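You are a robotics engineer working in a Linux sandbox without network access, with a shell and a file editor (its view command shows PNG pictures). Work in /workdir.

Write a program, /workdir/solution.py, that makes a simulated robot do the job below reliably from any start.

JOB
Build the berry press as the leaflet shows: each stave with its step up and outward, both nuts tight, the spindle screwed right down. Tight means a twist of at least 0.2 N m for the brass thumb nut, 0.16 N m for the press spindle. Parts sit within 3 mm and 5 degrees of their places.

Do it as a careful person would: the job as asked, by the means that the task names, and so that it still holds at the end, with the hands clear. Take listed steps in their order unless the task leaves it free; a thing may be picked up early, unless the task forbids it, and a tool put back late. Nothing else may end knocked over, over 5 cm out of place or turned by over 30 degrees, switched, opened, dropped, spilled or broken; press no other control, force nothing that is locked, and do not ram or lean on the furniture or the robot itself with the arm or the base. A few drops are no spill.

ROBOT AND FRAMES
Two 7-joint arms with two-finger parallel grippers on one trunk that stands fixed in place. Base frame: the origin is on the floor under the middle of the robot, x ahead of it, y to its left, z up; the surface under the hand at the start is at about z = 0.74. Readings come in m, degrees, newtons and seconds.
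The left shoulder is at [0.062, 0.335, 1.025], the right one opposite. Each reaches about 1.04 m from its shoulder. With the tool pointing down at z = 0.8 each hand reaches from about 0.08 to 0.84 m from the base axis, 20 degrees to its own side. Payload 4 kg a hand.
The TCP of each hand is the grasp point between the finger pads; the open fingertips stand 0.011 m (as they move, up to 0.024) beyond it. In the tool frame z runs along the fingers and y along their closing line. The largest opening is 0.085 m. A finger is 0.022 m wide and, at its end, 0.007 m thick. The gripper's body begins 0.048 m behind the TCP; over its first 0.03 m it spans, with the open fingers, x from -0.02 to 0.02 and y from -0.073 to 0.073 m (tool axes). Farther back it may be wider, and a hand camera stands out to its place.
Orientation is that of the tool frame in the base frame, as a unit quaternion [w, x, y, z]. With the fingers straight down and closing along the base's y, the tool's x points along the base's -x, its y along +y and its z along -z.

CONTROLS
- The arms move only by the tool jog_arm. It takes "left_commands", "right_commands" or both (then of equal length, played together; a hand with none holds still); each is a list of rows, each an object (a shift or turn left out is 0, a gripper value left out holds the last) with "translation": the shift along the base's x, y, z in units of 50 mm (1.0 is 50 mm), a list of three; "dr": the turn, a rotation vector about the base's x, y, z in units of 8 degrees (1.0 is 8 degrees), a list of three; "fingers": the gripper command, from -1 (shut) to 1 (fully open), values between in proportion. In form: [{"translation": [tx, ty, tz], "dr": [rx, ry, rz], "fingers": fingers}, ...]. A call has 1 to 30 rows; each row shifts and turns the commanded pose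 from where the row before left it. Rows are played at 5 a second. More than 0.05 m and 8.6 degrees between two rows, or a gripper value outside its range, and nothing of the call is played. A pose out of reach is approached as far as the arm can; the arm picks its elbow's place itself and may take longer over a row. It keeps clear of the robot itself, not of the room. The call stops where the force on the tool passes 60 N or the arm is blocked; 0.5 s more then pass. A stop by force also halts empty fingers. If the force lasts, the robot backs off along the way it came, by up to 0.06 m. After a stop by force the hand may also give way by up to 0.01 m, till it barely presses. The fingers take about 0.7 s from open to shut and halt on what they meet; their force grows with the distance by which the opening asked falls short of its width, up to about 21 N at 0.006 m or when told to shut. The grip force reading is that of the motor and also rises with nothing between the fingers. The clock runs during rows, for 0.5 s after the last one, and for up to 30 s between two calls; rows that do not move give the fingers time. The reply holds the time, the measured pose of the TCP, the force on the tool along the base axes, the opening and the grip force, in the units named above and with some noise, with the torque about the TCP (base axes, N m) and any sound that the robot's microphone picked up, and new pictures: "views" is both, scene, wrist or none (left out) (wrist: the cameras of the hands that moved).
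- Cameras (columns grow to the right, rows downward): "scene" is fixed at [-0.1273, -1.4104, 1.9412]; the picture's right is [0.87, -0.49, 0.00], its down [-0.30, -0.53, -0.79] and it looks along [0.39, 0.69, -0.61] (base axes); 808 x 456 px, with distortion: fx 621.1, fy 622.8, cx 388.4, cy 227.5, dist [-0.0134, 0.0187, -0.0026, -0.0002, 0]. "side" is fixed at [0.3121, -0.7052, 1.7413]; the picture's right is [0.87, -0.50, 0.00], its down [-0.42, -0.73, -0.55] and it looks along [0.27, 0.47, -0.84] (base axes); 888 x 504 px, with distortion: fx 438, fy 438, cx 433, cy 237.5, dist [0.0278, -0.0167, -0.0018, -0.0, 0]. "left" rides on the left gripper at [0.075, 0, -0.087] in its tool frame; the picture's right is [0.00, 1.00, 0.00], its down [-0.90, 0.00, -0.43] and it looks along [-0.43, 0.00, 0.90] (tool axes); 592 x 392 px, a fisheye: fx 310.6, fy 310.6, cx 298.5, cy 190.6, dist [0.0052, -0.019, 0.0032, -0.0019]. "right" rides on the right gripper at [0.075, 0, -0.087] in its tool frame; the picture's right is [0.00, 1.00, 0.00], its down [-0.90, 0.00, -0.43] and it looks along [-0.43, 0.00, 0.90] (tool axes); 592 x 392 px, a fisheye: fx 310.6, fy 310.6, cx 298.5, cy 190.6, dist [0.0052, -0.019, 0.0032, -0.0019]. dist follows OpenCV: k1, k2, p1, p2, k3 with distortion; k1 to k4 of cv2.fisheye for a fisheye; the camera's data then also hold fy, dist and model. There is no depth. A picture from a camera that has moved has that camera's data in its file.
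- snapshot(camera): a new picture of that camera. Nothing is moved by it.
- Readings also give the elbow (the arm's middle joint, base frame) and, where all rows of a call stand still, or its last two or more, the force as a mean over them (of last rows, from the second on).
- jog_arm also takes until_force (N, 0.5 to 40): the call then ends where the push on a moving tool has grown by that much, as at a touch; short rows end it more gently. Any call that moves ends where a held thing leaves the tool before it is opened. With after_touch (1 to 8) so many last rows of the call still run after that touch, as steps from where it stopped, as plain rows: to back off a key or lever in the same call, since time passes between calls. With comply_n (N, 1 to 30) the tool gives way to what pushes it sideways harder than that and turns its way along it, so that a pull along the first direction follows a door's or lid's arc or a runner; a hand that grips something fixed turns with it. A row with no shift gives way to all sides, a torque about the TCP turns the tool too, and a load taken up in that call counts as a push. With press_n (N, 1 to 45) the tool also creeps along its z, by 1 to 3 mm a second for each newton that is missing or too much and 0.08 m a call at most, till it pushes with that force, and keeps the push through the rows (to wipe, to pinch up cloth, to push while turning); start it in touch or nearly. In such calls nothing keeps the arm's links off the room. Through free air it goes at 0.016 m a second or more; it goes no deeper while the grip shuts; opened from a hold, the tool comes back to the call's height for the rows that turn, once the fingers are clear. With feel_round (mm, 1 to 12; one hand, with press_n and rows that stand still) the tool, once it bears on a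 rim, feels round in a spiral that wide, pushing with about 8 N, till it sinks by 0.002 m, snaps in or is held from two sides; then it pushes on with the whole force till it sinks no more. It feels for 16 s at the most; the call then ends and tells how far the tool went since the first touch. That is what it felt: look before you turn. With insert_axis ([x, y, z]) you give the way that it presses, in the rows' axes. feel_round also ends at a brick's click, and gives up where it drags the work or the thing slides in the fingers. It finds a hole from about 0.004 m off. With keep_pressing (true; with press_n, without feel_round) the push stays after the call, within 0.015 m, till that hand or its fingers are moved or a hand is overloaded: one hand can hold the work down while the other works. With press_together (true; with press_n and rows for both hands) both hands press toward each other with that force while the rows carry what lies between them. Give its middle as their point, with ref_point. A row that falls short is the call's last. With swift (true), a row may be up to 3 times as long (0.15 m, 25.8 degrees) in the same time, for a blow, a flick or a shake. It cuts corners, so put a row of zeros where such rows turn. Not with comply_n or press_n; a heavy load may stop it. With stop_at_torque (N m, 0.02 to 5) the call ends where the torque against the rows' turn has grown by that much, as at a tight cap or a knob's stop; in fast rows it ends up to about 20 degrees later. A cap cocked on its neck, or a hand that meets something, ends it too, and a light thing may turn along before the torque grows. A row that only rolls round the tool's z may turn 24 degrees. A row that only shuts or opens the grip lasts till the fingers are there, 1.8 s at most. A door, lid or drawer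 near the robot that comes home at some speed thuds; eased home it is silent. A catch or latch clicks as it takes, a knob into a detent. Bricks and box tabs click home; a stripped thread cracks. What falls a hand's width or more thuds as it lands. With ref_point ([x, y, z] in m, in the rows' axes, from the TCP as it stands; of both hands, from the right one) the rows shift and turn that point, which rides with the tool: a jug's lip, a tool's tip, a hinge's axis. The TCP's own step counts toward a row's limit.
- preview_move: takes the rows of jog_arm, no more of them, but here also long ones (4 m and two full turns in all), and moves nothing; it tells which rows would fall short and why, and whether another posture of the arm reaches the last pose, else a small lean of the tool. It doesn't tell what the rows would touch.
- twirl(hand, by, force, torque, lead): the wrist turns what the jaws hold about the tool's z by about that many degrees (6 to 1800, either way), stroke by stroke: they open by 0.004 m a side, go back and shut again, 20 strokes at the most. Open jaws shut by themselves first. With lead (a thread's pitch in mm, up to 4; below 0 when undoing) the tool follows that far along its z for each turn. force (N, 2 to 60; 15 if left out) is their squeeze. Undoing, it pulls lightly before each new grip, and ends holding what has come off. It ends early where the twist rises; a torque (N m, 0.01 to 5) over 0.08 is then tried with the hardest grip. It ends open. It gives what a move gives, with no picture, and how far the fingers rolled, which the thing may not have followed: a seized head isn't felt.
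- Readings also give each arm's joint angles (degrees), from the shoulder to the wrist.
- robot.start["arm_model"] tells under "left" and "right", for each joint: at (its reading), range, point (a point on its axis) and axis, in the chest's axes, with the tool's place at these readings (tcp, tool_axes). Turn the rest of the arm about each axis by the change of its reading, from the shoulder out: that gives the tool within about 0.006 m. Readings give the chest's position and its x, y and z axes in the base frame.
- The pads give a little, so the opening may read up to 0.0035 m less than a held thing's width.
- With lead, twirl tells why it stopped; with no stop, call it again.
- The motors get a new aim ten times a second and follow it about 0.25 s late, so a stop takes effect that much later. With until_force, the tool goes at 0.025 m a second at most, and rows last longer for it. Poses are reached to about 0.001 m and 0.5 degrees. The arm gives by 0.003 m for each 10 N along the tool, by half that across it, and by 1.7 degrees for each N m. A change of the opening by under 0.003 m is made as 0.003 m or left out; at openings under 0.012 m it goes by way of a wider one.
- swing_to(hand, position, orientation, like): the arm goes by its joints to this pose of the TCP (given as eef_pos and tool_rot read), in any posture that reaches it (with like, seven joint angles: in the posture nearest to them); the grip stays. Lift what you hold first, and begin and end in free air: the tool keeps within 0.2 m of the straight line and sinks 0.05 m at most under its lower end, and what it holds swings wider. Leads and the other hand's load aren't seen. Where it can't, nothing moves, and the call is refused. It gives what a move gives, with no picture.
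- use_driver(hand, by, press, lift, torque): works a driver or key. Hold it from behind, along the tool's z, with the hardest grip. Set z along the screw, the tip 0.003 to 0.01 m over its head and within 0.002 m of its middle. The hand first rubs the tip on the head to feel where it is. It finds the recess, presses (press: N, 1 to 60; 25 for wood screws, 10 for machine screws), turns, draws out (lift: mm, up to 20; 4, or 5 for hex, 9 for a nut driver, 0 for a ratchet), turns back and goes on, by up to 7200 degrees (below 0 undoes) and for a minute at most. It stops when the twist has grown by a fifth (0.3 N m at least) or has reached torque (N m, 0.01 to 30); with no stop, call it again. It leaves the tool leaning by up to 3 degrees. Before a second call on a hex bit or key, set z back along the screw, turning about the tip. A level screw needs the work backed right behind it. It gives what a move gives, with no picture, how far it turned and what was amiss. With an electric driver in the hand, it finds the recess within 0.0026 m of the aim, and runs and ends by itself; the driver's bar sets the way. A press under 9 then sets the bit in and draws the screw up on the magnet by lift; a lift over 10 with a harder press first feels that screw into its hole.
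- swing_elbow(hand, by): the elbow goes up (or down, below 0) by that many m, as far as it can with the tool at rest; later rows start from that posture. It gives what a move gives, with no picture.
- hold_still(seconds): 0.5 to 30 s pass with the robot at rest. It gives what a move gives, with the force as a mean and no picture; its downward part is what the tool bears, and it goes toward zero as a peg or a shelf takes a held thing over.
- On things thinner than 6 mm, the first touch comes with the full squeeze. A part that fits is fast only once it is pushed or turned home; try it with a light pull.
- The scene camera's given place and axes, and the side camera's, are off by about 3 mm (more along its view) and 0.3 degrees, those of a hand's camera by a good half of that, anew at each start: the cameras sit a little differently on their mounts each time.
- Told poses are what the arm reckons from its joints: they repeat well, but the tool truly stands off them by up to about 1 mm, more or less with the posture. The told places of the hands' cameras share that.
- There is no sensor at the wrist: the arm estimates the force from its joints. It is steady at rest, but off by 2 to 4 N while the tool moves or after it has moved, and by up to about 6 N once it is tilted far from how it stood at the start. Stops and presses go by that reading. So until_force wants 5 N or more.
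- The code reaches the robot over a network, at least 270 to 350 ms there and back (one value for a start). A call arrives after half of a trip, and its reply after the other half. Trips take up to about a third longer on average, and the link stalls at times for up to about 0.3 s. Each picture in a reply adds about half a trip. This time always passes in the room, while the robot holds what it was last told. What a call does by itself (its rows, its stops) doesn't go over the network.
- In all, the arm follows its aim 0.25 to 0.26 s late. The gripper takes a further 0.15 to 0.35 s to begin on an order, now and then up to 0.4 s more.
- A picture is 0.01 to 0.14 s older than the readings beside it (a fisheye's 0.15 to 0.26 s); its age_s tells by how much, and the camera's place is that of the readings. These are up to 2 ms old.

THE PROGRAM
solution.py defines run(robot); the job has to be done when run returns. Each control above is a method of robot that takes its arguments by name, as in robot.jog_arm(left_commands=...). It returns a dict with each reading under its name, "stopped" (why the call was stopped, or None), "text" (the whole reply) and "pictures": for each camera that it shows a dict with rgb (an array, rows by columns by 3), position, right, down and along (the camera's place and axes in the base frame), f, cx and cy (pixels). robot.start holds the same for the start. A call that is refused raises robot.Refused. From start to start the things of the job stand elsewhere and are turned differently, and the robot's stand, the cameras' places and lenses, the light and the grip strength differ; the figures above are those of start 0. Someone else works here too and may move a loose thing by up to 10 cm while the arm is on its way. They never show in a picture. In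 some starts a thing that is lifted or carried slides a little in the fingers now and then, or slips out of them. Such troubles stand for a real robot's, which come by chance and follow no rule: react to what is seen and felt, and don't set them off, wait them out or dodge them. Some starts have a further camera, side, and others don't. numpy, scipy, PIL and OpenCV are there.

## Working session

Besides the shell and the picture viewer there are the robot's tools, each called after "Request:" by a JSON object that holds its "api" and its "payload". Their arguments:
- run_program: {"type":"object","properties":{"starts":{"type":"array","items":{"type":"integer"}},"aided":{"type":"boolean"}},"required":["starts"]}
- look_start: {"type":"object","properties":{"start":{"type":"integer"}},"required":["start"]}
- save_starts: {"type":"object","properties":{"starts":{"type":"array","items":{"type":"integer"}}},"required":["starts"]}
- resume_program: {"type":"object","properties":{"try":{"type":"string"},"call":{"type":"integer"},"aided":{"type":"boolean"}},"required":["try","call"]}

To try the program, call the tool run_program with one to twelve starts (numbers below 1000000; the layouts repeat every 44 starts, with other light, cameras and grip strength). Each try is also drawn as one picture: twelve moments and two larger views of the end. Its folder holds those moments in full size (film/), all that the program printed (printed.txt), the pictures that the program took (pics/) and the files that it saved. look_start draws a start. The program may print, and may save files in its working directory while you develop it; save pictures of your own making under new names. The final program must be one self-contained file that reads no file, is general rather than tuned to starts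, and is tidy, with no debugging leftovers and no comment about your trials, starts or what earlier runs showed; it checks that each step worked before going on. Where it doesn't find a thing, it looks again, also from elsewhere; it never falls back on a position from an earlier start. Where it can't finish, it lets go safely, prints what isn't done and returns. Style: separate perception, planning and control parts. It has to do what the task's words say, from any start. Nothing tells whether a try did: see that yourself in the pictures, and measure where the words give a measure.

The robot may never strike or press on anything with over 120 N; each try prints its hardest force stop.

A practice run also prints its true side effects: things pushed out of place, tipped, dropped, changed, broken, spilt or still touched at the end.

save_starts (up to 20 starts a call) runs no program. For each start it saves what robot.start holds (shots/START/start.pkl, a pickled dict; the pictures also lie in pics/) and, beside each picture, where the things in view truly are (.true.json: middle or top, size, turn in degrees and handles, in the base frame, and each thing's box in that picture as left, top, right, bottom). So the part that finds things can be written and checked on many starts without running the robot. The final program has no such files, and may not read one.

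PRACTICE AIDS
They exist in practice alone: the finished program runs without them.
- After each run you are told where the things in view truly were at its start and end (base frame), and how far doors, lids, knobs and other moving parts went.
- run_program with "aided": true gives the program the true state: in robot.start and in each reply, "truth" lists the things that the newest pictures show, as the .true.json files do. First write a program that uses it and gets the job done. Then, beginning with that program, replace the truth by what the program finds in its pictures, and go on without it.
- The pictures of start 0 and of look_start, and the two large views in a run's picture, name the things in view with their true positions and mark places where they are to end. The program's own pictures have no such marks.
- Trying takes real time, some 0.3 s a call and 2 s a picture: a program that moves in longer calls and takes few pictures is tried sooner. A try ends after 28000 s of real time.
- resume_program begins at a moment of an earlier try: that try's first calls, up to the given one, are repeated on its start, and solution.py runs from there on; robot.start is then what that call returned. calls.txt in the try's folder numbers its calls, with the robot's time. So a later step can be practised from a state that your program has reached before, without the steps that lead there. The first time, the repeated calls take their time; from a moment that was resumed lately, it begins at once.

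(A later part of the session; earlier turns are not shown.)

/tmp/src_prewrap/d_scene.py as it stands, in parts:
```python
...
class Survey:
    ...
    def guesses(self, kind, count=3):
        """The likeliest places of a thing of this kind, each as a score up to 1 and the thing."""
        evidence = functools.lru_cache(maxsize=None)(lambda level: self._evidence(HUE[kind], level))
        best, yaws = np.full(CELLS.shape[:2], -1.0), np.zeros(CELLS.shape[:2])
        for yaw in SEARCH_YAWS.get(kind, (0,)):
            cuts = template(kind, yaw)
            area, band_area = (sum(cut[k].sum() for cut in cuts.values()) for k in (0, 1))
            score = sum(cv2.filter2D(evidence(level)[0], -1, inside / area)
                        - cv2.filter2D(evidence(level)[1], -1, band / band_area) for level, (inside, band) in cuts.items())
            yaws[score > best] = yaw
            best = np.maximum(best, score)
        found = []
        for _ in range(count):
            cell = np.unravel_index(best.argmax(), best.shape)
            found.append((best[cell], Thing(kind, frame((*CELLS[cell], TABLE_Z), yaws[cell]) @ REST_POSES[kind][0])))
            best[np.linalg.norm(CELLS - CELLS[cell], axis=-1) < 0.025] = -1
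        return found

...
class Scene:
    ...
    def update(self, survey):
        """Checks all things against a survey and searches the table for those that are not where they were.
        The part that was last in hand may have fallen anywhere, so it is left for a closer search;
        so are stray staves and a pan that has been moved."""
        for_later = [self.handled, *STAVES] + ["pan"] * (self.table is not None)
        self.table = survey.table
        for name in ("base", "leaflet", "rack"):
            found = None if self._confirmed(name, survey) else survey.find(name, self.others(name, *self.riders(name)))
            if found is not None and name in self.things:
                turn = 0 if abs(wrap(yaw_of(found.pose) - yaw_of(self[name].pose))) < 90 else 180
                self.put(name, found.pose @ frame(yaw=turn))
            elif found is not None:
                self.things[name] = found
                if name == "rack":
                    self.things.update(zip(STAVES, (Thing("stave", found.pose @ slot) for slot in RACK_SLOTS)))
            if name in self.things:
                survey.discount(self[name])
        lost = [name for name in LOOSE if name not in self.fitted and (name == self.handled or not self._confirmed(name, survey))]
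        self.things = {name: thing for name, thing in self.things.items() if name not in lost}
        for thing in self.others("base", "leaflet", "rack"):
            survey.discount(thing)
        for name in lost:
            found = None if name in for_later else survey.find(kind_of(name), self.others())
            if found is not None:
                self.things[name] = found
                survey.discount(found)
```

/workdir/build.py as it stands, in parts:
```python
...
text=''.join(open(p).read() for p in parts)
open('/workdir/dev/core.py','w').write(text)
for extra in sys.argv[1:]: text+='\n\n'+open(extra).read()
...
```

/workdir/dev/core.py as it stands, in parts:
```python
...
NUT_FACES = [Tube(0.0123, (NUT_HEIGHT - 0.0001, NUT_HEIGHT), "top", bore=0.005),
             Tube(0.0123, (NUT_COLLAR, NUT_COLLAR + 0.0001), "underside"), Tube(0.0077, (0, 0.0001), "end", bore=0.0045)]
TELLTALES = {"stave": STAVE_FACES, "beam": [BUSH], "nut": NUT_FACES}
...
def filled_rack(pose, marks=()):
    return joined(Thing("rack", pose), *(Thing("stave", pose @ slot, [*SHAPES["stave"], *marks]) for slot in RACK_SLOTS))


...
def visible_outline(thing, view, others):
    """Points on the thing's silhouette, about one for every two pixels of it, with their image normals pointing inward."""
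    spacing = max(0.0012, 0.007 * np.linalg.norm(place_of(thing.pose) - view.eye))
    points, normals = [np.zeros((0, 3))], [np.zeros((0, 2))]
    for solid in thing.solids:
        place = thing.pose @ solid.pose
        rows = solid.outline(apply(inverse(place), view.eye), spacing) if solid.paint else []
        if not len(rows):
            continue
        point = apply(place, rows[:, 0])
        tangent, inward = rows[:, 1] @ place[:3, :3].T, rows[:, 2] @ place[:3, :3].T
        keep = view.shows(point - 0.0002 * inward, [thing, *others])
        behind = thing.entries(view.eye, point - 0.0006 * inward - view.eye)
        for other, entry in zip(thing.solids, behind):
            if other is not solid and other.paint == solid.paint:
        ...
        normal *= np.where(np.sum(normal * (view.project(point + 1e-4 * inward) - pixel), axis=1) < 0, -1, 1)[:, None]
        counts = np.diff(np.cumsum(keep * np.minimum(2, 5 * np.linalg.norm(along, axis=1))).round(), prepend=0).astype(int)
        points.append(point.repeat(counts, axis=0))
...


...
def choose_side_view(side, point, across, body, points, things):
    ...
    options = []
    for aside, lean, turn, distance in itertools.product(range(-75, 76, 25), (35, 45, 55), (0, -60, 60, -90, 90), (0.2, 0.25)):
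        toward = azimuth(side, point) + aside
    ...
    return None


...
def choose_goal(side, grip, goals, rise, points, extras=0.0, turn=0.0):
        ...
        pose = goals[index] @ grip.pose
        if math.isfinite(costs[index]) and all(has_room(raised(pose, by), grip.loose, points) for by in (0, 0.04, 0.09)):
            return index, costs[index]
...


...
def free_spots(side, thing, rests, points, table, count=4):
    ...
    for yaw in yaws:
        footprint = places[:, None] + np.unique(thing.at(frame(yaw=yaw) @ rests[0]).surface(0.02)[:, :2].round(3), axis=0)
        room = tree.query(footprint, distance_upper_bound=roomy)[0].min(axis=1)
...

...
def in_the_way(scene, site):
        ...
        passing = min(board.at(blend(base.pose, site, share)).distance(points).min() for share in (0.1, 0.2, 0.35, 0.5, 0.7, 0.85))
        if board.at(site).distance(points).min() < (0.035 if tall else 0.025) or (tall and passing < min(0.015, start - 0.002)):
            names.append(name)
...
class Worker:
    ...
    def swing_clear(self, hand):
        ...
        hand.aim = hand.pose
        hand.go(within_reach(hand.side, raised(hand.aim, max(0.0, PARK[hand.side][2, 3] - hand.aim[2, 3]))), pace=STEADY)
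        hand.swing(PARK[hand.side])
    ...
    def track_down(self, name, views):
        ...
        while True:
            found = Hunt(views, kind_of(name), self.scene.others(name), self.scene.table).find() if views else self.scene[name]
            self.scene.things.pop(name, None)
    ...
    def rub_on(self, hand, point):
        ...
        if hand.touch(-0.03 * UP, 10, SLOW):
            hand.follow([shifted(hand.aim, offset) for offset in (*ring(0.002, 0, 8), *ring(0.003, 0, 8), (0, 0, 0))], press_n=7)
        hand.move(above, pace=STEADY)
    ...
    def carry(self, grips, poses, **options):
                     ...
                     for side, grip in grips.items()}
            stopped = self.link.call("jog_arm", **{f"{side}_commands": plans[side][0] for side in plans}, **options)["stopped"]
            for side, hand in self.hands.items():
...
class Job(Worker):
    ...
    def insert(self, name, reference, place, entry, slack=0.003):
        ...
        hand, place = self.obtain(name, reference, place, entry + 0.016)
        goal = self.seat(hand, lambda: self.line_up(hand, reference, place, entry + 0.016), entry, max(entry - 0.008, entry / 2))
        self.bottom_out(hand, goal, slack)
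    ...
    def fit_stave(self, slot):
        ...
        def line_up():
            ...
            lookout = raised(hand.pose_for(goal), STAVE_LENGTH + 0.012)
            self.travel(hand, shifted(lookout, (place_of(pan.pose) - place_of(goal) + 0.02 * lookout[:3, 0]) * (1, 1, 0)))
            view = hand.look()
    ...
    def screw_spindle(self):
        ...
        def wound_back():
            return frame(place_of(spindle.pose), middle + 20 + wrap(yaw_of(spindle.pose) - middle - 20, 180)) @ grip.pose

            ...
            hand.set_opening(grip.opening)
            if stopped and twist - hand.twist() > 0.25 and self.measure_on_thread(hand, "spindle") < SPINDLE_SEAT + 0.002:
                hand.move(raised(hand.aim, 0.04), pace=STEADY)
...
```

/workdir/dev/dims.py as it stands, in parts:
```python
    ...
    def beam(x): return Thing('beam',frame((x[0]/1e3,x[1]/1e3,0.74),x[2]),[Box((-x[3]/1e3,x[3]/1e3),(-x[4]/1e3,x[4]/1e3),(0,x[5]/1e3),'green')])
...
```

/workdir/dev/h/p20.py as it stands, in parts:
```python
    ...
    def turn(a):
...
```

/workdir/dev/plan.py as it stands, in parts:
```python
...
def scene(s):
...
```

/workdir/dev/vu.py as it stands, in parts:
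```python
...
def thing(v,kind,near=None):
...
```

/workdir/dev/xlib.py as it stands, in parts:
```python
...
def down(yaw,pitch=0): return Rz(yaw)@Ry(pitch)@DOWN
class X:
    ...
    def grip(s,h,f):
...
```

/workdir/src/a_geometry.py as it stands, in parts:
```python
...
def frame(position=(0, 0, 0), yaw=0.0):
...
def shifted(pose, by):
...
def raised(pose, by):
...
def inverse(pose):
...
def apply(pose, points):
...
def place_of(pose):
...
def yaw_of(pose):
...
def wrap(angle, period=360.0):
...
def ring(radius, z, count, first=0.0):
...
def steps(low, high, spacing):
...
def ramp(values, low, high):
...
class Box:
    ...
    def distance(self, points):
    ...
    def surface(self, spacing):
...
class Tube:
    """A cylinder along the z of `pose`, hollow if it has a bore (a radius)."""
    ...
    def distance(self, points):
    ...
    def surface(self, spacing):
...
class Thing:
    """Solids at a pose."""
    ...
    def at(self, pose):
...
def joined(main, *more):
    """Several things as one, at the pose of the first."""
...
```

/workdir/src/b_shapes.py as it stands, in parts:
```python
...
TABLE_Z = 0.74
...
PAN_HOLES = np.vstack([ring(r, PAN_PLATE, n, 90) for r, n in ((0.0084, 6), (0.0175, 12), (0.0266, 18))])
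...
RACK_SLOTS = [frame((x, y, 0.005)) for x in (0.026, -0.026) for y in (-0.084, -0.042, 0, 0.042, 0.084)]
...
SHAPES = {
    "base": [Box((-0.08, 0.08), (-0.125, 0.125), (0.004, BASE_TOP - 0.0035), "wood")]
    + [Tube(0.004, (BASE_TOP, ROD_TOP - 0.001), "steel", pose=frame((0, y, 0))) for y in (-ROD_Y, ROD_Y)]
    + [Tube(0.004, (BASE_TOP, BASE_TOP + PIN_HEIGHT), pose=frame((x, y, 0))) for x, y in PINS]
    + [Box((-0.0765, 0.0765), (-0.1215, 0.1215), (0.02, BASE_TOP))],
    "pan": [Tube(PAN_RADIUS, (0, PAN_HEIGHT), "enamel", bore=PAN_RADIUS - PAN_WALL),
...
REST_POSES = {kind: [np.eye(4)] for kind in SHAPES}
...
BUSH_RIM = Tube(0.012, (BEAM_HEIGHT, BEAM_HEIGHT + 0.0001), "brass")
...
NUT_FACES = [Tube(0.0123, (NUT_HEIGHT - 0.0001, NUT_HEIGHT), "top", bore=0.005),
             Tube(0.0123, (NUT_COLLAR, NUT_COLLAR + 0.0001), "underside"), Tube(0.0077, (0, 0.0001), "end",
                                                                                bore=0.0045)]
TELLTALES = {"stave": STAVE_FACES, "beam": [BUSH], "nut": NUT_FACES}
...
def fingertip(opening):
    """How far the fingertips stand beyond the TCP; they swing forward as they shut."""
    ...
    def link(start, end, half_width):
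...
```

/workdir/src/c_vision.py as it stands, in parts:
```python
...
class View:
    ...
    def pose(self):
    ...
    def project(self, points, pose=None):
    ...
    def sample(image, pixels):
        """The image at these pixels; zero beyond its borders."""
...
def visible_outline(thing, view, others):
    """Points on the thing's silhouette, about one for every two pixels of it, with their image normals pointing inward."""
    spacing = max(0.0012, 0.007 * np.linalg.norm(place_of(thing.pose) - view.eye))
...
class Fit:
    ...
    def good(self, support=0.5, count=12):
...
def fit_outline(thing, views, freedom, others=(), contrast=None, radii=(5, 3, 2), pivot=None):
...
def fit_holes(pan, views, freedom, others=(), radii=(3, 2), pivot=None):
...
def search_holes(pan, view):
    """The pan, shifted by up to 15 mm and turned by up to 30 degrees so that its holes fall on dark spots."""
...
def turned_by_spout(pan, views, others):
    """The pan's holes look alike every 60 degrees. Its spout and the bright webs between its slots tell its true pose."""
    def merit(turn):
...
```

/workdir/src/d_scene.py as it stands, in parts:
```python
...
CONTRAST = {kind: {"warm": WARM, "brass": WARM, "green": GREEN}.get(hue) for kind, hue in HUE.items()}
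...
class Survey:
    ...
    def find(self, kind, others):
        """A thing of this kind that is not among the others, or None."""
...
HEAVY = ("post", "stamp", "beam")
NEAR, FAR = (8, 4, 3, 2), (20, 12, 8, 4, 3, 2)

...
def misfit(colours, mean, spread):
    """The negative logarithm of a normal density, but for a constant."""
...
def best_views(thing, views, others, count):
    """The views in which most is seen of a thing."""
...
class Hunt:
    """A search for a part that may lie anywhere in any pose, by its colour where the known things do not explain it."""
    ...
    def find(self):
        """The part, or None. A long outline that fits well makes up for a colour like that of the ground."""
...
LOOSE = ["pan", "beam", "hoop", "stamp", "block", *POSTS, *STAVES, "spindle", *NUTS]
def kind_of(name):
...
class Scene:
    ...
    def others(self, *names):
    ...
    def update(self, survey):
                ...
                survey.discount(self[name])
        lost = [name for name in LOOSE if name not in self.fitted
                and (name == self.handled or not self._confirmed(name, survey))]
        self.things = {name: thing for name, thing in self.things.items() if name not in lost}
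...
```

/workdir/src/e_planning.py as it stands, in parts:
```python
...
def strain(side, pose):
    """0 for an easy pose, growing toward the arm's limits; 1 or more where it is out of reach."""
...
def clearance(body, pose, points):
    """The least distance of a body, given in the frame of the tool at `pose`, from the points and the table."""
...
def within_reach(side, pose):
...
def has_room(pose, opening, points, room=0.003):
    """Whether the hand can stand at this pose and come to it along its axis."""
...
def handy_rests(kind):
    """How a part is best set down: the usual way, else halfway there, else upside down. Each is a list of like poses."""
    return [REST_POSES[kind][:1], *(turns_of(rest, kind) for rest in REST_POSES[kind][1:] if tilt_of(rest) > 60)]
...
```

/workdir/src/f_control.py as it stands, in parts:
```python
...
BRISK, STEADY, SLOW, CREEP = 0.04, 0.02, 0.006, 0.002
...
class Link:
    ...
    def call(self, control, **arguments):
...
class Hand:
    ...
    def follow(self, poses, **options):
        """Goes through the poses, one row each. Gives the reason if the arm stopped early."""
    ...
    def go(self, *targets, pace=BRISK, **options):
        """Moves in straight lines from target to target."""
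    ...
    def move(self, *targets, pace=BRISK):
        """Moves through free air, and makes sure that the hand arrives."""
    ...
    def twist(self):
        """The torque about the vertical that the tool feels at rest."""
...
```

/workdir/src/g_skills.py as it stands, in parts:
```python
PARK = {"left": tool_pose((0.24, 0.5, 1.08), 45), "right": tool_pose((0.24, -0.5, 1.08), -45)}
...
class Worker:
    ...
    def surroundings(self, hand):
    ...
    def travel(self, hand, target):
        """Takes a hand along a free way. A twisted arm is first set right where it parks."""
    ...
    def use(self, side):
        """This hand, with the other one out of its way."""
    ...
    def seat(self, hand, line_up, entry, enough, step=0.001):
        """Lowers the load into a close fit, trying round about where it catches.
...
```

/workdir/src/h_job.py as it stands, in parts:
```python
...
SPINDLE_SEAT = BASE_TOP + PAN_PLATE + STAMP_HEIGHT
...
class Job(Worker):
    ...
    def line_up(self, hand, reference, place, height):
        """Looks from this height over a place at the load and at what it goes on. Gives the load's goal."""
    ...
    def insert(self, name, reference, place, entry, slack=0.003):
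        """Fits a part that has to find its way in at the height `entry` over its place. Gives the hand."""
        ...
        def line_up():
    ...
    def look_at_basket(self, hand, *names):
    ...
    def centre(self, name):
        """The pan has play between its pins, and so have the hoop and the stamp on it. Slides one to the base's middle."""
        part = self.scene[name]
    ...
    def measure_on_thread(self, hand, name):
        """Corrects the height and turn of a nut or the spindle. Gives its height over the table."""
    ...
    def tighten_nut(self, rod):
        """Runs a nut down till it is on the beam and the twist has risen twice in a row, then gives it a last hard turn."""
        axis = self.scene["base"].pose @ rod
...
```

```bash
cd /workdir; sed -n '215,475p' src/d_scene.py
```

```text
    if thing.kind in DETAILS:
        details = Thing(thing.kind, fit.pose, DETAILS[thing.kind])
        fine = fit_outline(details, views, (0.001, 0.001, 0, 0, 0, 0.5 * (thing.kind == "base")), others, None, (3, 2))
        return Fit(fine.pose, (fit.support + fine.support) / 2, fit.count) if fine.good() else fit
    return fit


def locate_held(thing, views, others):
    """Fits a part in the hand that took the first of the views."""
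    tool, axis = views[0].tool, thing.pose[:3, 2]
    pivot = frame(apply(tool, (0, 0, fingertip(views[0].opening) - 0.008)))
    across = unit(np.cross(tool[:3, 1], axis))
    pivot[:3, :3] = np.stack([across, np.cross(axis, across), axis], axis=1)
    freedom = np.array(IN_HAND[thing.kind])
    if thing.kind == "pan":
        fit = fit_holes(thing, views, freedom, (), (4, 3, 2), pivot)
        drooping = (thing.at(pivot @ turned((angle, 0, 0)) @ inverse(pivot) @ thing.pose)
                    for angle in range(-20, 21, 5))
        return fit if fit.good(0.8) else max((fit_holes(search_holes(pan, views[0]), views, freedom, (), (4, 3, 2),
                                                        pivot)
                                              for pan in drooping), key=lambda fit: fit.support)
    if thing.kind == "nut":
        return locate_nut(thing, views, freedom, others, pivot)
    if thing.kind == "beam":
        thing = with_telltales(thing)
    if len(views) > 1:
        others = [*others, Thing("gripper", tool, gripper(tool, views[0].opening).solids[:9])]
    elif thing.kind == "spindle":
        freedom *= (0.1, 0.2, 1, 0.1, 0.05, 0)
    fit = fit_outline(thing, views, freedom, others, None, (6, 4, 3, 2), pivot)
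    if fit.good(0.7):
        return fit
    slips = itertools.product(range(-30, 31, 10), steps(0, 0.033, 0.003)) if thing.kind in HEAVY else [(0, 0)]
    guesses = (pivot @ turned((0, swing, 0)) @ inverse(pivot) @ raised(thing.pose, -slide) for swing, slide in slips)
    slid = max((fit_outline(thing.at(guess), views, 2 * freedom, others, None, (10, 6, 4, 3, 2), pivot)
                for guess in guesses),
               key=lambda fit: fit.count * (fit.support - 0.5))
    return slid if slid.good(max(0.6, fit.support + 0.15), fit.count / 2) else fit


def presence(thing, views, others):
    """How well the views show a part at its place in the press, where it has little play."""
    if thing.kind == "pan":
        return fit_holes(thing, views, (0.002, 0.002, 0, 0, 0, 2), others, (4, 3, 2)).support
    return np.mean([fit_outline(thing, views, (0.0007, 0.0007, 0.001, 1.5, 1.5, 1.5), others, contrast,
                                (4, 3, 2)).support
                    for contrast in (None, CONTRAST[thing.kind])])


def locate_hanging(thing, views, others, height):
    """Fits a part that may have stuck on its way down, at most this high over its place."""
    return max((fit_outline(thing.at(raised(thing.pose, by)), views, (0.0015, 0.0015, 0.005, 3, 3, 1), others,
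                            CONTRAST[thing.kind], (12, 8, 4, 3,
                                                   2)) for by in steps(0, height, 0.008)), key=lambda fit: fit.support)


def locate_on_axis(thing, views):
    """Fits the height and turn of a nut or the spindle on its thread."""
    guesses = [thing.at(raised(thing.pose, by)) for by in (0, -0.004, 0.004)]
    if thing.kind == "nut":
        fits = (locate_nut(guess, views, (0.002, 0.002, 0.005, 0, 0, 0), ()) for guess in guesses)
    else:
        fits = (fit_outline(guess, views, (0.0003, 0.0003, 0.005, 0, 0, 6), (), None, (8, 5, 3, 2))
                for guess in guesses)
    return max(fits, key=lambda fit: fit.support)


# Warmth, greenness and brightness of each kind: their means and their spreads.
WOOD, PAINT = ((1.15, 0.08, -0.2), (0.22, 0.05, 0.5)), ((0.1, 0.42, -0.4), (0.22, 0.16, 0.6))
COLOURS = {"stave": ((0.82, 0.1, 0.3), (0.2, 0.035, 0.45)), "post": WOOD, "stamp": WOOD, "hoop": PAINT, "beam": PAINT,
           "nut": ((1.7, 0.38, -0.2), (0.5, 0.15, 0.6)), "spindle": ((0.38, -0.02, -0.3), (0.1, 0.03, 0.9)),
           "pan": ((0.45, 0.0, -0.1), (0.15, 0.04, 0.7))}
# The turns and flips about its middle that a part's bulk leaves open.
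ROLLS = {"stave": [(0, 0, 45), (0, 0, 90), (0, 0, 135)], "spindle": [(0, 0, 45), (0, 0, -45)],
         "beam": [(45, 0, 0), (90, 0, 0), (135, 0, 0)],
         "nut": [*ring(40, 0, 6), *ring(75, 0, 9), *ring(110, 0, 9), *ring(145, 0, 6), (180, 0, 0)]}
FLIPS = {"stave": [(180, 0, 0), (0, 180, 0), (0, 0, 180)], "nut": [*ring(20, 0, 5), (180, 0, 0)]}
# The places on another thing into which a part can fall.
SEATS = {("stave", "rack"): RACK_SLOTS, ("stave", "pan"): PAN_SLOTS, ("post", "base"): [ON_BASE @ rod for rod in RODS],
         ("nut", "base"): [rod @ frame((0, 0, THREAD_TOP)) for rod in RODS]}


def expected(view, things, table):
    """For each pixel: how far off the known things or the table are there (0 if neither is), and which it shows."""
    rays = view.rays(np.dstack(np.indices(view.free.shape)[::-1]))
    depth = (TABLE_Z - view.eye[2]) / np.minimum(rays[..., 2], -1e-3)
    kinds = np.where(inset(table, view.eye + depth[..., None] * rays) > 0.002, "table", "").astype("U8")
    for thing in things:
        area, entry = view.silhouette(thing) > 0, np.full(depth.shape, np.inf)
        entry[area] = thing.entries(view.eye, rays[area]).min(axis=0)
        kinds[entry < depth] = thing.kind
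        depth = np.minimum(depth, entry)
    return depth * view.free * ~np.isin(kinds, ("", "leaflet")), kinds


def misfit(colours, mean, spread):
    """The negative logarithm of a normal density, but for a constant."""
    off = np.subtract(colours, mean)
    return (np.sum(off @ np.linalg.inv(spread) * off, axis=-1) + np.linalg.slogdet(spread)[1]) / 2


def votes(view, kind, depth, kinds):
    """For each pixel: up to 1 if it looks like a part of this kind, down to -1 if like what is expected there.
    Glare washes all colours out, so it counts against nothing."""
    tint, mean, spread = tints(view, 0.9), COLOURS[kind][0], np.diag(COLOURS[kind][1]) ** 2
    unlike = np.full(depth.shape, misfit(mean, mean, spread) + 4.5)
    for known in np.unique(kinds[depth > 0]):
        area = (kinds == known) & (depth > 0)
        colours = tint[area]
        if len(colours) > 30:
            off = np.abs(colours[:, 0] - np.median(colours[:, 0]))
            for _ in range(3):
                usual = colours[off <= np.percentile(off, 75)]
                off = misfit(colours, usual.mean(axis=0), 2 * np.cov(usual.T) + np.diag((0.025, 0.008, 0.05)) ** 2)
            unlike[area] = np.minimum(unlike[area], off)
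    return np.maximum(np.tanh((unlike - misfit(tint, mean, spread)) / 2),
                      ramp(view.rgb.max(axis=2), 200, 235) - 1) * (kinds != kind)


@functools.lru_cache(maxsize=None)
def probes(kind):
    """Points in a part, and points in a shell round it."""
    thing = Thing(kind, np.eye(4))
    low, high = thing.surface().min(axis=0), thing.surface().max(axis=0)
    points = np.random.default_rng(0).uniform(low - 0.012, high + 0.012, (20000, 3))
    distance = thing.distance(points)
    return points[distance < 0][:100], points[(distance > 0.004) & (distance < 0.012)][:100]


def resting_poses(thing, others):
    """The poses in which a part would fill much the same room and be in a seat or rest on what is under its middle."""
    middle = middle_of(thing)
    for seat in (other.pose @ seat for other in others for seat in SEATS.get((thing.kind, other.kind), [])):
        if np.linalg.norm(middle_of(thing.at(seat)) - middle) < 0.009:
            yield from (seat, seat @ frame(yaw=180))
    drops = [other.entries(middle, -UP[None]).min() for other in others]
    for floor, rest in itertools.product({TABLE_Z, max([TABLE_Z, *(middle[2] - np.array(drops))])},
                                         REST_POSES[thing.kind]):
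        points, place = thing.at(rest).surface(0.015), (*middle[:2], floor)
        misses = [np.abs(thing.distance(apply(frame(place, yaw), points))).mean() for yaw in range(0, 360, 5)]
        if min(misses) < 0.005:
            yield from (frame(place, 5 * np.argmin(misses) + turn) @ rest for turn in (0, 180))


def best_views(thing, views, others, count):
    """The views in which most is seen of a thing."""
    def size(view):
        return view.shows(thing.surface(), others).mean() / np.linalg.norm(view.eye - middle_of(thing)) ** 2

    return sorted(views, key=size)[-count:]


def bush_shown(beam, views, others):
    """How well the views show the rim of the bush, which only the beam's top has; middling where it is hidden."""
    rim = Thing("beam", beam.pose, [BUSH_RIM])
    fit = fit_outline(rim, best_views(beam, views, others, 3), (0.002, 0.002, 0, 0, 0, 0), [*others, beam], None,
                      (4, 3, 2))
    return fit.support if fit.count >= 12 else 0.42


def pan_by_holes(pan, views, others):
    """The pose of the empty pan, however it may lean, if the views are close enough to show its holes."""
    views = best_views(pan, views, others, 3)
    flat, freedom = frame((*pan.pose[:2, 3], TABLE_Z), yaw_of(pan.pose)), (0.003, 0.003, 0.003, 4, 4, 4)
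    if tilt_of(pan.pose) < 3 and gap(flat, pan.pose) < 0.004:
        pan, freedom = pan.at(flat), ON_TABLE
    fit = fit_holes(search_holes(pan, views[-1]), views, freedom, others, (5, 4, 3, 2))
    return turned_by_spout(pan.at(fit.pose), views, others) if fit.good(0.6) else pan.pose


def locate_free(thing, views, others):
    """Fits a part that may lie in any pose, trying the ways round that its bulk leaves open."""
    marked = with_telltales(thing)
    middle = frame(middle_of(thing.at(np.eye(4))))
    views = best_views(thing, views, others, 4)

    def depth(pose):
        return TABLE_Z - thing.at(pose).surface(0.03)[:, 2].min()

    def merit(fit, bonus=0.0):
        return fit.count * (fit.support + bonus - 40 * max(0.0, depth(fit.pose) - 0.002) - 0.4)

    def best_turn(pose, turns, slides, radii):
        pivots = [pose @ middle @ frame(slide * UP) @ turned(turn) for turn in [(0, 0, 0), *turns] for slide in slides]
        return max((fit_outline(marked.at(pivot @ inverse(middle)), views, (0.005, 0.005, 0.006, 6, 6, 12), others,
                                None, radii, pivot)
                    for pivot in pivots), key=merit)

    rolled = best_turn(thing.pose, ROLLS.get(thing.kind, []), (0,), (10, 6, 4, 3, 2))
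    free = best_turn(rolled.pose, FLIPS.get(thing.kind, []), (0, -0.007, 0.007), (6, 4, 3, 2))
    resting = [fit_outline(marked.at(pose), views, ON_TABLE, others, None, NEAR, frame(middle_of(thing.at(pose))))
               for pose in resting_poses(thing.at(free.pose), others)]
    best = max([free, *resting], key=lambda fit: merit(fit, 0.15 * (fit is not free)))
    return Fit(raised(best.pose, max(0.0, depth(best.pose))), best.support, best.count)


class Hunt:
    """A search for a part that may lie anywhere in any pose, by its colour where the known things do not explain it."""

    def __init__(self, views, kind, others, table):
        self.views, self.kind, self.others = views, kind, others
        self.random = np.random.default_rng(len(views))
        self.maps = []
        for view in views:
            depth, kinds = expected(view, others, table)
            self.maps.append(np.dstack([depth, votes(view, kind, depth, kinds)]).astype(np.float32))

    def evidence(self, points):
        """For each point: the mean and the least vote of the views that see it."""
        total, count, least = -0.5, 1, 1
        for view, image in zip(self.views, self.maps):
            depth, vote = np.moveaxis(view.sample(image, view.project(points)), -1, 0)
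            seen = depth > np.linalg.norm(points - view.eye, axis=-1)
            total, count, least = total + seen * vote, count + seen, np.minimum(least, np.where(seen, vote, 1))
        return total / count, np.minimum(least, total / count)

    def scores(self, turns, places):
        inside, outside = (points @ np.swapaxes(turns, 1, 2) + places[:, None] for points in probes(self.kind))
        return self.evidence(inside)[0].mean(axis=1) - np.maximum(self.evidence(outside)[1], 0).mean(axis=1)

    def seeds(self):
        """Points that may lie in the part, and how likely each is."""
        points = []
        for view, image in zip(self.views, self.maps):
            chances = (image[..., 0] > 0) * cv2.erode(np.maximum(image[..., 1], 0),
                                                      np.ones((2, 2))).astype(float) + 1e-9
            rows, columns = np.unravel_index(self.random.choice(chances.size, 8000, p=chances.ravel() / chances.sum()),
                                             chances.shape)
            reach = image[rows, columns, 0] - 0.2 * self.random.random(len(rows)) ** 3
            points.append(view.eye + reach[:, None] * view.rays(np.stack([columns, rows], axis=1)))
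        points = np.vstack(points)
        points = points[np.argsort(-self.evidence(points)[0])[:15000]]
        return points, self.evidence(points[:, None] + 0.003 * np.vstack([np.eye(3), -np.eye(3)]))[0].mean(axis=1)

    def guess(self, seeds):
        """Scatters poses over the seeds and breeds the best of them. Gives a score up to 1 and the thing."""
        inside = probes(self.kind)[0]
        middle, turns = inside.mean(axis=0), Rotation.random(1500, self.random)
        places = self.random.choice(seeds, 1500) - turns.apply(self.random.choice(inside, 1500))
        for spread in (1, 1, 1, 0.7, 0.7, 0.5, 0.35, 0.2, 0):
            scores = self.scores(turns.as_matrix(), places)
            best = np.argsort(-scores)[:20].repeat(20)
            noise = spread * self.random.normal(size=(400, 6)) * (np.arange(400) % 20 > 0)[:, None]
            middles = places[best] + turns[best].apply(middle) + 0.007 * noise[:, :3]
            turns = Rotation.from_rotvec(0.2 * noise[:, 3:]) * turns[best]
            places = middles - turns.apply(middle)
        return scores.max(), Thing(self.kind, frame(places[0]) @ turned(turns[0].as_rotvec(degrees=True)))

    def guesses(self, count=4):
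        points, chances = self.seeds()
        for _ in range(count):
            away = np.linalg.norm(points - points[chances.argmax()], axis=1)
            score, thing = self.guess(points[(away < 0.05) & (chances > chances.max() - 0.3)])
            chances[(thing.distance(points) < 0.012) | (away < 0.02)] = -1
            yield score, thing

    def turned_right(self, thing):
        """Settles what a part's bulk leaves open. The beam's top is where the bush shows,
        the top of a part with like ends is up or toward the robot, and the pan's spout is looked for."""
        middle = frame(middle_of(thing.at(np.eye(4))))
        ways = [thing.pose, thing.pose @ middle @ turned((180, 0, 0)) @ inverse(middle)]
```

```bash
cd /workdir; grep -n "def purchase" -A12 src/e_planning.py; grep -n "for free, run" -B3 -A4 src/e_planning.py; grep -n "tall and passing" -B4 -A3 src/e_planning.py; grep -n "footprint = " -B2 -A3 src/e_planning.py; sed -n 26,33p src/g_skills.py; grep -n "found = Hunt" -B5 -A5 src/g_skills.py; grep -n "band / band_area" -B3 -A2 src/d_scene.py
```

```text
229:    def purchase(self, surface):
230-        """How far the fingertips reach past the first of these points of the part that both pads bear on."""
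231-        x, y, z = apply(inverse(self.pose), surface).T
232-        return min((fingertip(self.width)
233-                    - z[(np.abs(x) < 0.0105) & (np.abs(y - side * self.width / 2) < 0.0005)]).max(initial=0)
234-                   for side in (-1, 1))
235-
236-    def drawn_back(self, by):
237-        grip = copy.copy(self)
238-        grip.pose, grip.give = backed(self.pose, by), self.give - by
239-        return grip
240-
241-    def off_table(self, pose):
150-    stations = [at_height(body, pose, SKIM)
151-                for a, b in zip(stops, stops[1:]) for pose in (a, *line_between(side, a, b, 0.02))]
152-    corners = [stops[0]]
153:    for free, run in itertools.groupby(stations, lambda pose: strain(side, pose) < 1
154-                                       and clearance(body, pose, points) > 0.03):
155-        run = list(run)
156-        if free and gap(run[0], run[-1]) > 0.07:
157-            corners += route(side, corners[-1], run[0], body, points, 0) + run[2:-1:2] + run[-1:]
487-        tall = points[:, 2].max() > TABLE_Z + CARRY_HEIGHT - 0.012
488-        start = board.distance(points).min()
489-        passing = min(board.at(blend(base.pose, site, share)).distance(points).min()
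490-                      for share in (0.1, 0.2, 0.35, 0.5, 0.7, 0.85))
491:        if board.at(site).distance(points).min() < (0.035 if tall else 0.025) or (tall and passing < min(0.015, start
492-                                                                                                         - 0.002)):
493-            names.append(name)
494-    return names
399-    roomy = 0.07 if rests[0] is REST_POSES[thing.kind][0] else 0.15
400-    for yaw in yaws:
401:        footprint = places[:, None] + np.unique(thing.at(frame(yaw=yaw) @ rests[0]).surface(0.02)[:, :2].round(3),
402-                                                axis=0)
403-        room = tree.query(footprint, distance_upper_bound=roomy)[0].min(axis=1)
404-        edge = inset(table, footprint).min(axis=1)
    def travel(self, hand, target):
        """Takes a hand along a free way. A twisted arm is first set right where it parks."""
        if hand.twisted and not hand.load and target is not PARK[hand.side]:
            self.park(hand)
        hand.move(*(load_route
                    if hand.load else route)(hand.side, hand.aim, target, hand.body, self.surroundings(hand)))

    def adjust(self, hand, opening):
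102-
103-    def track_down(self, name, views):
104-        """Searches for a part that has fallen, with close views of where it seems to be or else of the press."""
105-        looked = []
106-        while True:
107:            found = Hunt(views, kind_of(name), self.scene.others(name),
108-                         self.scene.table).find() if views else self.scene[name]
109-            self.scene.things.pop(name, None)
110-            if found is not None:
111-                self.scene.things[name] = found
112-            point = apply(self.scene["base"].pose, (0, 0, 0.05)) if found is None else middle_of(found)
105-            cuts = template(kind, yaw)
106-            area, band_area = (sum(cut[k].sum() for cut in cuts.values()) for k in (0, 1))
107-            score = sum(cv2.filter2D(evidence(level)[0], -1, inside / area)
108:                        - cv2.filter2D(evidence(level)[1], -1, band / band_area) for level, (inside,
109-                                                                                             band) in cuts.items())
110-            yaws[score > best] = yaw
```

```bash
cd /workdir; cat > /tmp/p.py <<'E'
import sys; sys.path.insert(0,'/workdir/dev'); from ed import *
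import re,glob
def rx(k,old,new):
    f=glob.glob(f'/workdir/src/{k}_*.py')[0]; s=open(f).read()
    pat=r'\s+'.join(map(re.escape,old.split()))
    assert len(re.findall(pat,s))==1,(old,len(re.findall(pat,s)))
    open(f,'w').write(re.sub(pat,lambda m:new,s))
rx('b','"underside"), Tube(0.0077, (0, 0.0001), "end", bore=0.0045)]','"underside"),\n             Tube(0.0077, (0, 0.0001), "end", bore=0.0045)]')
rx('b','return joined(Thing("rack", pose), *(Thing("stave", pose @ slot, [*SHAPES["stave"], *marks]) for slot in RACK_SLOTS))','staves = (Thing("stave", pose @ slot, [*SHAPES["stave"], *marks]) for slot in RACK_SLOTS)\n    return joined(Thing("rack", pose), *staves)')
rx('c','''"""Points on the thing's silhouette, about one for every two pixels of it, with their image normals pointing inward."""''','''"""Points on the thing's silhouette, about one for every two pixels, with their inward normals in the picture."""''')
rx('c','counts = np.diff(np.cumsum(keep * np.minimum(2, 5 * np.linalg.norm(along, axis=1))).round(), prepend=0).astype(int)','shares = keep * np.minimum(2, 5 * np.linalg.norm(along, axis=1))\n        counts = np.diff(np.cumsum(shares).round(), prepend=0).astype(int)')
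rx('c','scores = np.array([view.sample(depth, view.project(apply(pan.pose, shifts + apply(frame(yaw=turn), PAN_HOLES)))).sum(axis=1) for turn in turns])','holes = (apply(pan.pose, shifts + apply(frame(yaw=turn), PAN_HOLES)) for turn in turns)\n    scores = np.array([view.sample(depth, view.project(points)).sum(axis=1) for points in holes])')
rx('c','''Its spout and the bright webs between its slots tell its true pose."""''','''Its spout and the bright webs between its slots tell more."""''')
rx('d','band / band_area) for level, (inside, band) in cuts.items())','band / band_area)\n                        for level, (inside, band) in cuts.items())')
rx('d','return fit if fit.good(0.8) else max((fit_holes(search_holes(pan, views[0]), views, freedom, (), (4, 3, 2), pivot) for pan in drooping), key=lambda fit: fit.support)','fits = (fit_holes(search_holes(pan, views[0]), views, freedom, (), (4, 3, 2), pivot) for pan in drooping)\n        return fit if fit.good(0.8) else max(fits, key=lambda fit: fit.support)')
rx('d','slid = max((fit_outline(thing.at(guess), views, 2 * freedom, others, None, (10, 6, 4, 3, 2), pivot) for guess in guesses), key=lambda fit: fit.count * (fit.support - 0.5))','fits = (fit_outline(thing.at(guess), views, 2 * freedom, others, None, WIDE, pivot) for guess in guesses)\n    slid = max(fits, key=lambda fit: fit.count * (fit.support - 0.5))')
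rx('d','NEAR, FAR = (8, 4, 3, 2), (20, 12, 8, 4, 3, 2)','# How far from their expected places edges are looked for, round by round, in pixels.\nNEAR, WIDE, FAR = (8, 4, 3, 2), (10, 6, 4, 3, 2), (20, 12, 8, 4, 3, 2)')
rx('d','(0,), (10, 6, 4, 3, 2))','(0,), WIDE)')
rx('d','return np.mean([fit_outline(thing, views, (0.0007, 0.0007, 0.001, 1.5, 1.5, 1.5), others, contrast, (4, 3, 2)).support','play = (0.0007, 0.0007, 0.001, 1.5, 1.5, 1.5)\n    return np.mean([fit_outline(thing, views, play, others, contrast, (4, 3, 2)).support')
rx('d','return max((fit_outline(thing.at(raised(thing.pose, by)), views, (0.0015, 0.0015, 0.005, 3, 3, 1), others, CONTRAST[thing.kind], (12, 8, 4, 3, 2)) for by in steps(0, height, 0.008)), key=lambda fit: fit.support)','guesses = (thing.at(raised(thing.pose, by)) for by in steps(0, height, 0.008))\n    fits = (fit_outline(guess, views, (0.0015, 0.0015, 0.005, 3, 3, 1), others, CONTRAST[thing.kind], (12, 8, 4, 3, 2))\n            for guess in guesses)\n    return max(fits, key=lambda fit: fit.support)')
rx('d','return np.maximum(np.tanh((unlike - misfit(tint, mean, spread)) / 2), ramp(view.rgb.max(axis=2), 200, 235) - 1) * (kinds != kind)','glare = ramp(view.rgb.max(axis=2), 200, 235)\n    return np.maximum(np.tanh((unlike - misfit(tint, mean, spread)) / 2), glare - 1) * (kinds != kind)')
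rx('d','for floor, rest in itertools.product({TABLE_Z, max([TABLE_Z, *(middle[2] - np.array(drops))])}, REST_POSES[thing.kind]):','floors = {TABLE_Z, max([TABLE_Z, *(middle[2] - np.array(drops))])}\n    for floor, rest in itertools.product(floors, REST_POSES[thing.kind]):')
rx('d','''rim = Thing("beam", beam.pose, [BUSH_RIM]) fit = fit_outline(rim, best_views(beam, views, others, 3), (0.002, 0.002, 0, 0, 0, 0), [*others, beam], None, (4, 3, 2))''','''rim, views = Thing("beam", beam.pose, [BUSH_RIM]), best_views(beam, views, others, 3)\n    fit = fit_outline(rim, views, (0.002, 0.002, 0, 0, 0, 0), [*others, beam], None, (4, 3, 2))''')
rx('d','return max((fit_outline(marked.at(pivot @ inverse(middle)), views, (0.005, 0.005, 0.006, 6, 6, 12), others, None, radii, pivot) for pivot in pivots), key=merit)','freedom = (0.005, 0.005, 0.006, 6, 6, 12)\n        return max((fit_outline(marked.at(pivot @ inverse(middle)), views, freedom, others, None, radii, pivot)\n                    for pivot in pivots), key=merit)')
rx('d','''chances = (image[..., 0] > 0) * cv2.erode(np.maximum(image[..., 1], 0), np.ones((2, 2))).astype(float) + 1e-9 rows, columns = np.unravel_index(self.random.choice(chances.size, 8000, p=chances.ravel() / chances.sum()), chances.shape)''','''likeness = cv2.erode(np.maximum(image[..., 1], 0), np.ones((2, 2))).astype(float)\n            chances = (image[..., 0] > 0) * likeness + 1e-9\n            drawn = self.random.choice(chances.size, 8000, p=chances.ravel() / chances.sum())\n            rows, columns = np.unravel_index(drawn, chances.shape)''')
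rx('d','lost = [name for name in LOOSE if name not in self.fitted and (name','lost = [name for name in LOOSE\n                if name not in self.fitted and (name')
rx('e','return min((fingertip(self.width) - z[(np.abs(x) < 0.0105) & (np.abs(y - side * self.width / 2) < 0.0005)]).max(initial=0) for side in (-1, 1))','pads = [(np.abs(x) < 0.0105) & (np.abs(y - side * self.width / 2) < 0.0005) for side in (-1, 1)]\n        return min((fingertip(self.width) - z[on_pad]).max(initial=0) for on_pad in pads)')
rx('e','''corners = [stops[0]] for free, run in itertools.groupby(stations, lambda pose: strain(side, pose) < 1 and clearance(body, pose, points) > 0.03):''','''corners = [stops[0]]\n    runs = itertools.groupby(stations, lambda pose: strain(side, pose) < 1 and clearance(body, pose, points) > 0.03)\n    for free, run in runs:''')
rx('e','if board.at(site).distance(points).min() < (0.035 if tall else 0.025) or (tall and passing < min(0.015, start - 0.002)):','end = board.at(site).distance(points).min()\n        if end < (0.035 if tall else 0.025) or (tall and passing < min(0.015, start - 0.002)):')
rx('e','footprint = places[:, None] + np.unique(thing.at(frame(yaw=yaw) @ rests[0]).surface(0.02)[:, :2].round(3), axis=0)','shadow = thing.at(frame(yaw=yaw) @ rests[0]).surface(0.02)[:, :2]\n        footprint = places[:, None] + np.unique(shadow.round(3), axis=0)')
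rx('e','if math.isfinite(costs[index]) and all(has_room(raised(pose, by), grip.loose, points) for by in (0, 0.04, 0.09)):','way_down = (raised(pose, by) for by in (0, 0.04, 0.09))\n        if math.isfinite(costs[index]) and all(has_room(station, grip.loose, points) for station in way_down):')
rx('e','for aside, lean, turn, distance in itertools.product(range(-75, 76, 25), (35, 45, 55), (0, -60, 60, -90, 90), (0.2, 0.25)):','choices = itertools.product(range(-75, 76, 25), (35, 45, 55), (0, -60, 60, -90, 90), (0.2, 0.25))\n    for aside, lean, turn, distance in choices:')
rx('e','else upside down. Each is a list of like poses."""','else upside down. Each as a list of poses."""')
rx('g','hand.move(*(load_route if hand.load else route)(hand.side, hand.aim, target, hand.body, self.surroundings(hand)))','plan = load_route if hand.load else route\n        hand.move(*plan(hand.side, hand.aim, target, hand.body, self.surroundings(hand)))')
rx('g','found = Hunt(views, kind_of(name), self.scene.others(name), self.scene.table).find() if views else self.scene[name]','others = self.scene.others(name)\n            found = Hunt(views, kind_of(name), others, self.scene.table).find() if views else self.scene[name]')
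rx('g','hand.go(within_reach(hand.side, raised(hand.aim, max(0.0, PARK[hand.side][2, 3] - hand.aim[2, 3]))), pace=STEADY)','rise = max(0.0, PARK[hand.side][2, 3] - hand.aim[2, 3])\n        hand.go(within_reach(hand.side, raised(hand.aim, rise)), pace=STEADY)')
rx('g','hand.follow([shifted(hand.aim, offset) for offset in (*ring(0.002, 0, 8), *ring(0.003, 0, 8), (0, 0, 0))], press_n=7)','circles = (*ring(0.002, 0, 8), *ring(0.003, 0, 8), (0, 0, 0))\n            hand.follow([shifted(hand.aim, offset) for offset in circles], press_n=7)')
rx('g','stopped = self.link.call("jog_arm", **{f"{side}_commands": plans[side][0] for side in plans}, **options)["stopped"]','commands = {f"{side}_commands": plans[side][0] for side in plans}\n            stopped = self.link.call("jog_arm", **commands, **options)["stopped"]')
rx('h','goal = self.seat(hand, lambda: self.line_up(hand, reference, place, entry + 0.016), entry, max(entry - 0.008, entry / 2))','line_up = functools.partial(self.line_up, hand, reference, place, entry + 0.016)\n        goal = self.seat(hand, line_up, entry, max(entry - 0.008, entry / 2))')
rx('h','self.travel(hand, shifted(lookout, (place_of(pan.pose) - place_of(goal) + 0.02 * lookout[:3, 0]) * (1, 1, 0)))','inward = place_of(pan.pose) - place_of(goal) + 0.02 * lookout[:3, 0]\n            self.travel(hand, shifted(lookout, inward * (1, 1, 0)))')
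rx('h','''"""The pan has play between its pins, and so have the hoop and the stamp on it. Slides one to the base's middle."""''','''"""Slides the pan, the hoop or the stamp, each of which has some play, to the middle of the base."""''')
rx('h','''"""Runs a nut down till it is on the beam and the twist has risen twice in a row, then gives it a last hard turn."""''','''"""Runs a nut down till it is on the beam and the twist has risen twice in a row, then gives it a hard turn."""''')
rx('h','return frame(place_of(spindle.pose), middle + 20 + wrap(yaw_of(spindle.pose) - middle - 20, 180)) @ grip.pose','yaw = middle + 20 + wrap(yaw_of(spindle.pose) - middle - 20, 180)\n            return frame(place_of(spindle.pose), yaw) @ grip.pose')
rx('h','if stopped and twist - hand.twist() > 0.25 and self.measure_on_thread(hand, "spindle") < SPINDLE_SEAT + 0.002:','tight = stopped and twist - hand.twist() > 0.25\n            if tight and self.measure_on_thread(hand, "spindle") < SPINDLE_SEAT + 0.002:')
rx('h','''for _ in range(4): self.look_at_basket(self.use("left"), *names)''','''for _ in range(5):\n            self.look_at_basket(self.use("left"), *names)''')
E
python3 /tmp/p.py; python3 build.py; python3 dev/lint.py; awk 'length>120 {print FILENAME":"FNR": "$0}' src/*.py; sed -n '475,700p' src/d_scene.py
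```

```text
unused globals []
unread attributes []
unused local discount ['mask']
        if thing.kind == "beam":
            thing = max((thing.at(pose) for pose in ways), key=lambda beam: bush_shown(beam, self.views, self.others))
        if thing.kind in ("pan", "post", "hoop"):
            thing = thing.at(max(ways, key=lambda pose: pose[:3, 2] @ (-0.3, 0, 1)))
        if thing.kind == "pan":
            thing = thing.at(pan_by_holes(thing, self.views, self.others))
        return thing

    def find(self):
        """The part, or None. A long outline that fits well makes up for a colour like that of the ground."""
        best, best_merit = None, 0.6
        for score, guess in sorted(self.guesses(), key=lambda pair: -pair[0]):
            if score + 1.1 > best_merit:
                fit = locate_free(self.turned_right(guess), self.views, self.others)
                merit = (fit.support + ramp(fit.count, 200, 800) * np.clip(fit.support - 0.55, 0, 0.25)
                         + self.scores(fit.pose[None, :3, :3], fit.pose[None, :3, 3])[0])
                if fit.count >= 12 and merit > best_merit:
                    best, best_merit = self.turned_right(guess.at(fit.pose)), merit
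        return best


STAVES = [f"stave {k}" for k in range(1, 11)]
POSTS, NUTS = ["post 1", "post 2"], ["nut 1", "nut 2"]
LOOSE = ["pan", "beam", "hoop", "stamp", "block", *POSTS, *STAVES, "spindle", *NUTS]


def kind_of(name):
    return name.split()[0]


class Scene:
    """What is known of the table and of the things on it, by name. Held things are not in it.

    `fitted` names the parts that have been checked in their places in the press,
    `handled` the part that was last in hand.
    """

    def __init__(self):
        self.things, self.fitted, self.handled, self.table = {}, set(), None, None

    def __getitem__(self, name):
        if name not in self.things:
            raise Trouble(f"the {name} has not been found")
        return self.things[name]

    def others(self, *names):
        return [thing for name, thing in self.things.items() if name not in names]

    def obstacles(self, *names):
        return np.vstack([np.zeros((0, 3)), *(thing.surface() for thing in self.others(*names))])

    def riders(self, name):
        """The parts that move when this thing does."""
        if name == "rack" and name in self.things:
            return [stave for stave in STAVES if stave in self.things
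                    and self[name].distance(place_of(self[stave].pose)) < 0]
        kinds = {"base": SHAPES, "pan": ("stave", "hoop", "stamp")}.get(name, ())
        return [part for part in self.fitted if kind_of(part) in kinds]

    def put(self, name, pose):
        motion = pose @ inverse(self[name].pose)
        for moved in (name, *self.riders(name)):
            self[moved].pose = motion @ self[moved].pose

    def _confirmed(self, name, survey):
        return name in self.things and survey.confirms(self[name], self.others(name))

    def update(self, survey):
        """Checks all things against a survey and searches the table for those that are not where they were.
        The part that was last in hand may have fallen anywhere, so it is left for a closer search;
        so are stray staves and a pan that has been moved."""
        for_later = [self.handled, *STAVES] + ["pan"] * (self.table is not None)
        self.table = survey.table
        for name in ("base", "leaflet", "rack"):
            found = None if self._confirmed(name, survey) else survey.find(name, self.others(name, *self.riders(name)))
            if found is not None and name in self.things:
                turn = 0 if abs(wrap(yaw_of(found.pose) - yaw_of(self[name].pose))) < 90 else 180
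                self.put(name, found.pose @ frame(yaw=turn))
            elif found is not None:
                self.things[name] = found
                if name == "rack":
                    self.things.update(zip(STAVES, (Thing("stave", found.pose @ slot) for slot in RACK_SLOTS)))
            if name in self.things:
                survey.discount(self[name])
        lost = [name for name in LOOSE
                if name not in self.fitted and (name == self.handled or not self._confirmed(name, survey))]
        self.things = {name: thing for name, thing in self.things.items() if name not in lost}
        for thing in self.others("base", "leaflet", "rack"):
            survey.discount(thing)
        for name in lost:
            found = None if name in for_later else survey.find(kind_of(name), self.others())
            if found is not None:
                self.things[name] = found
                survey.discount(found)
```

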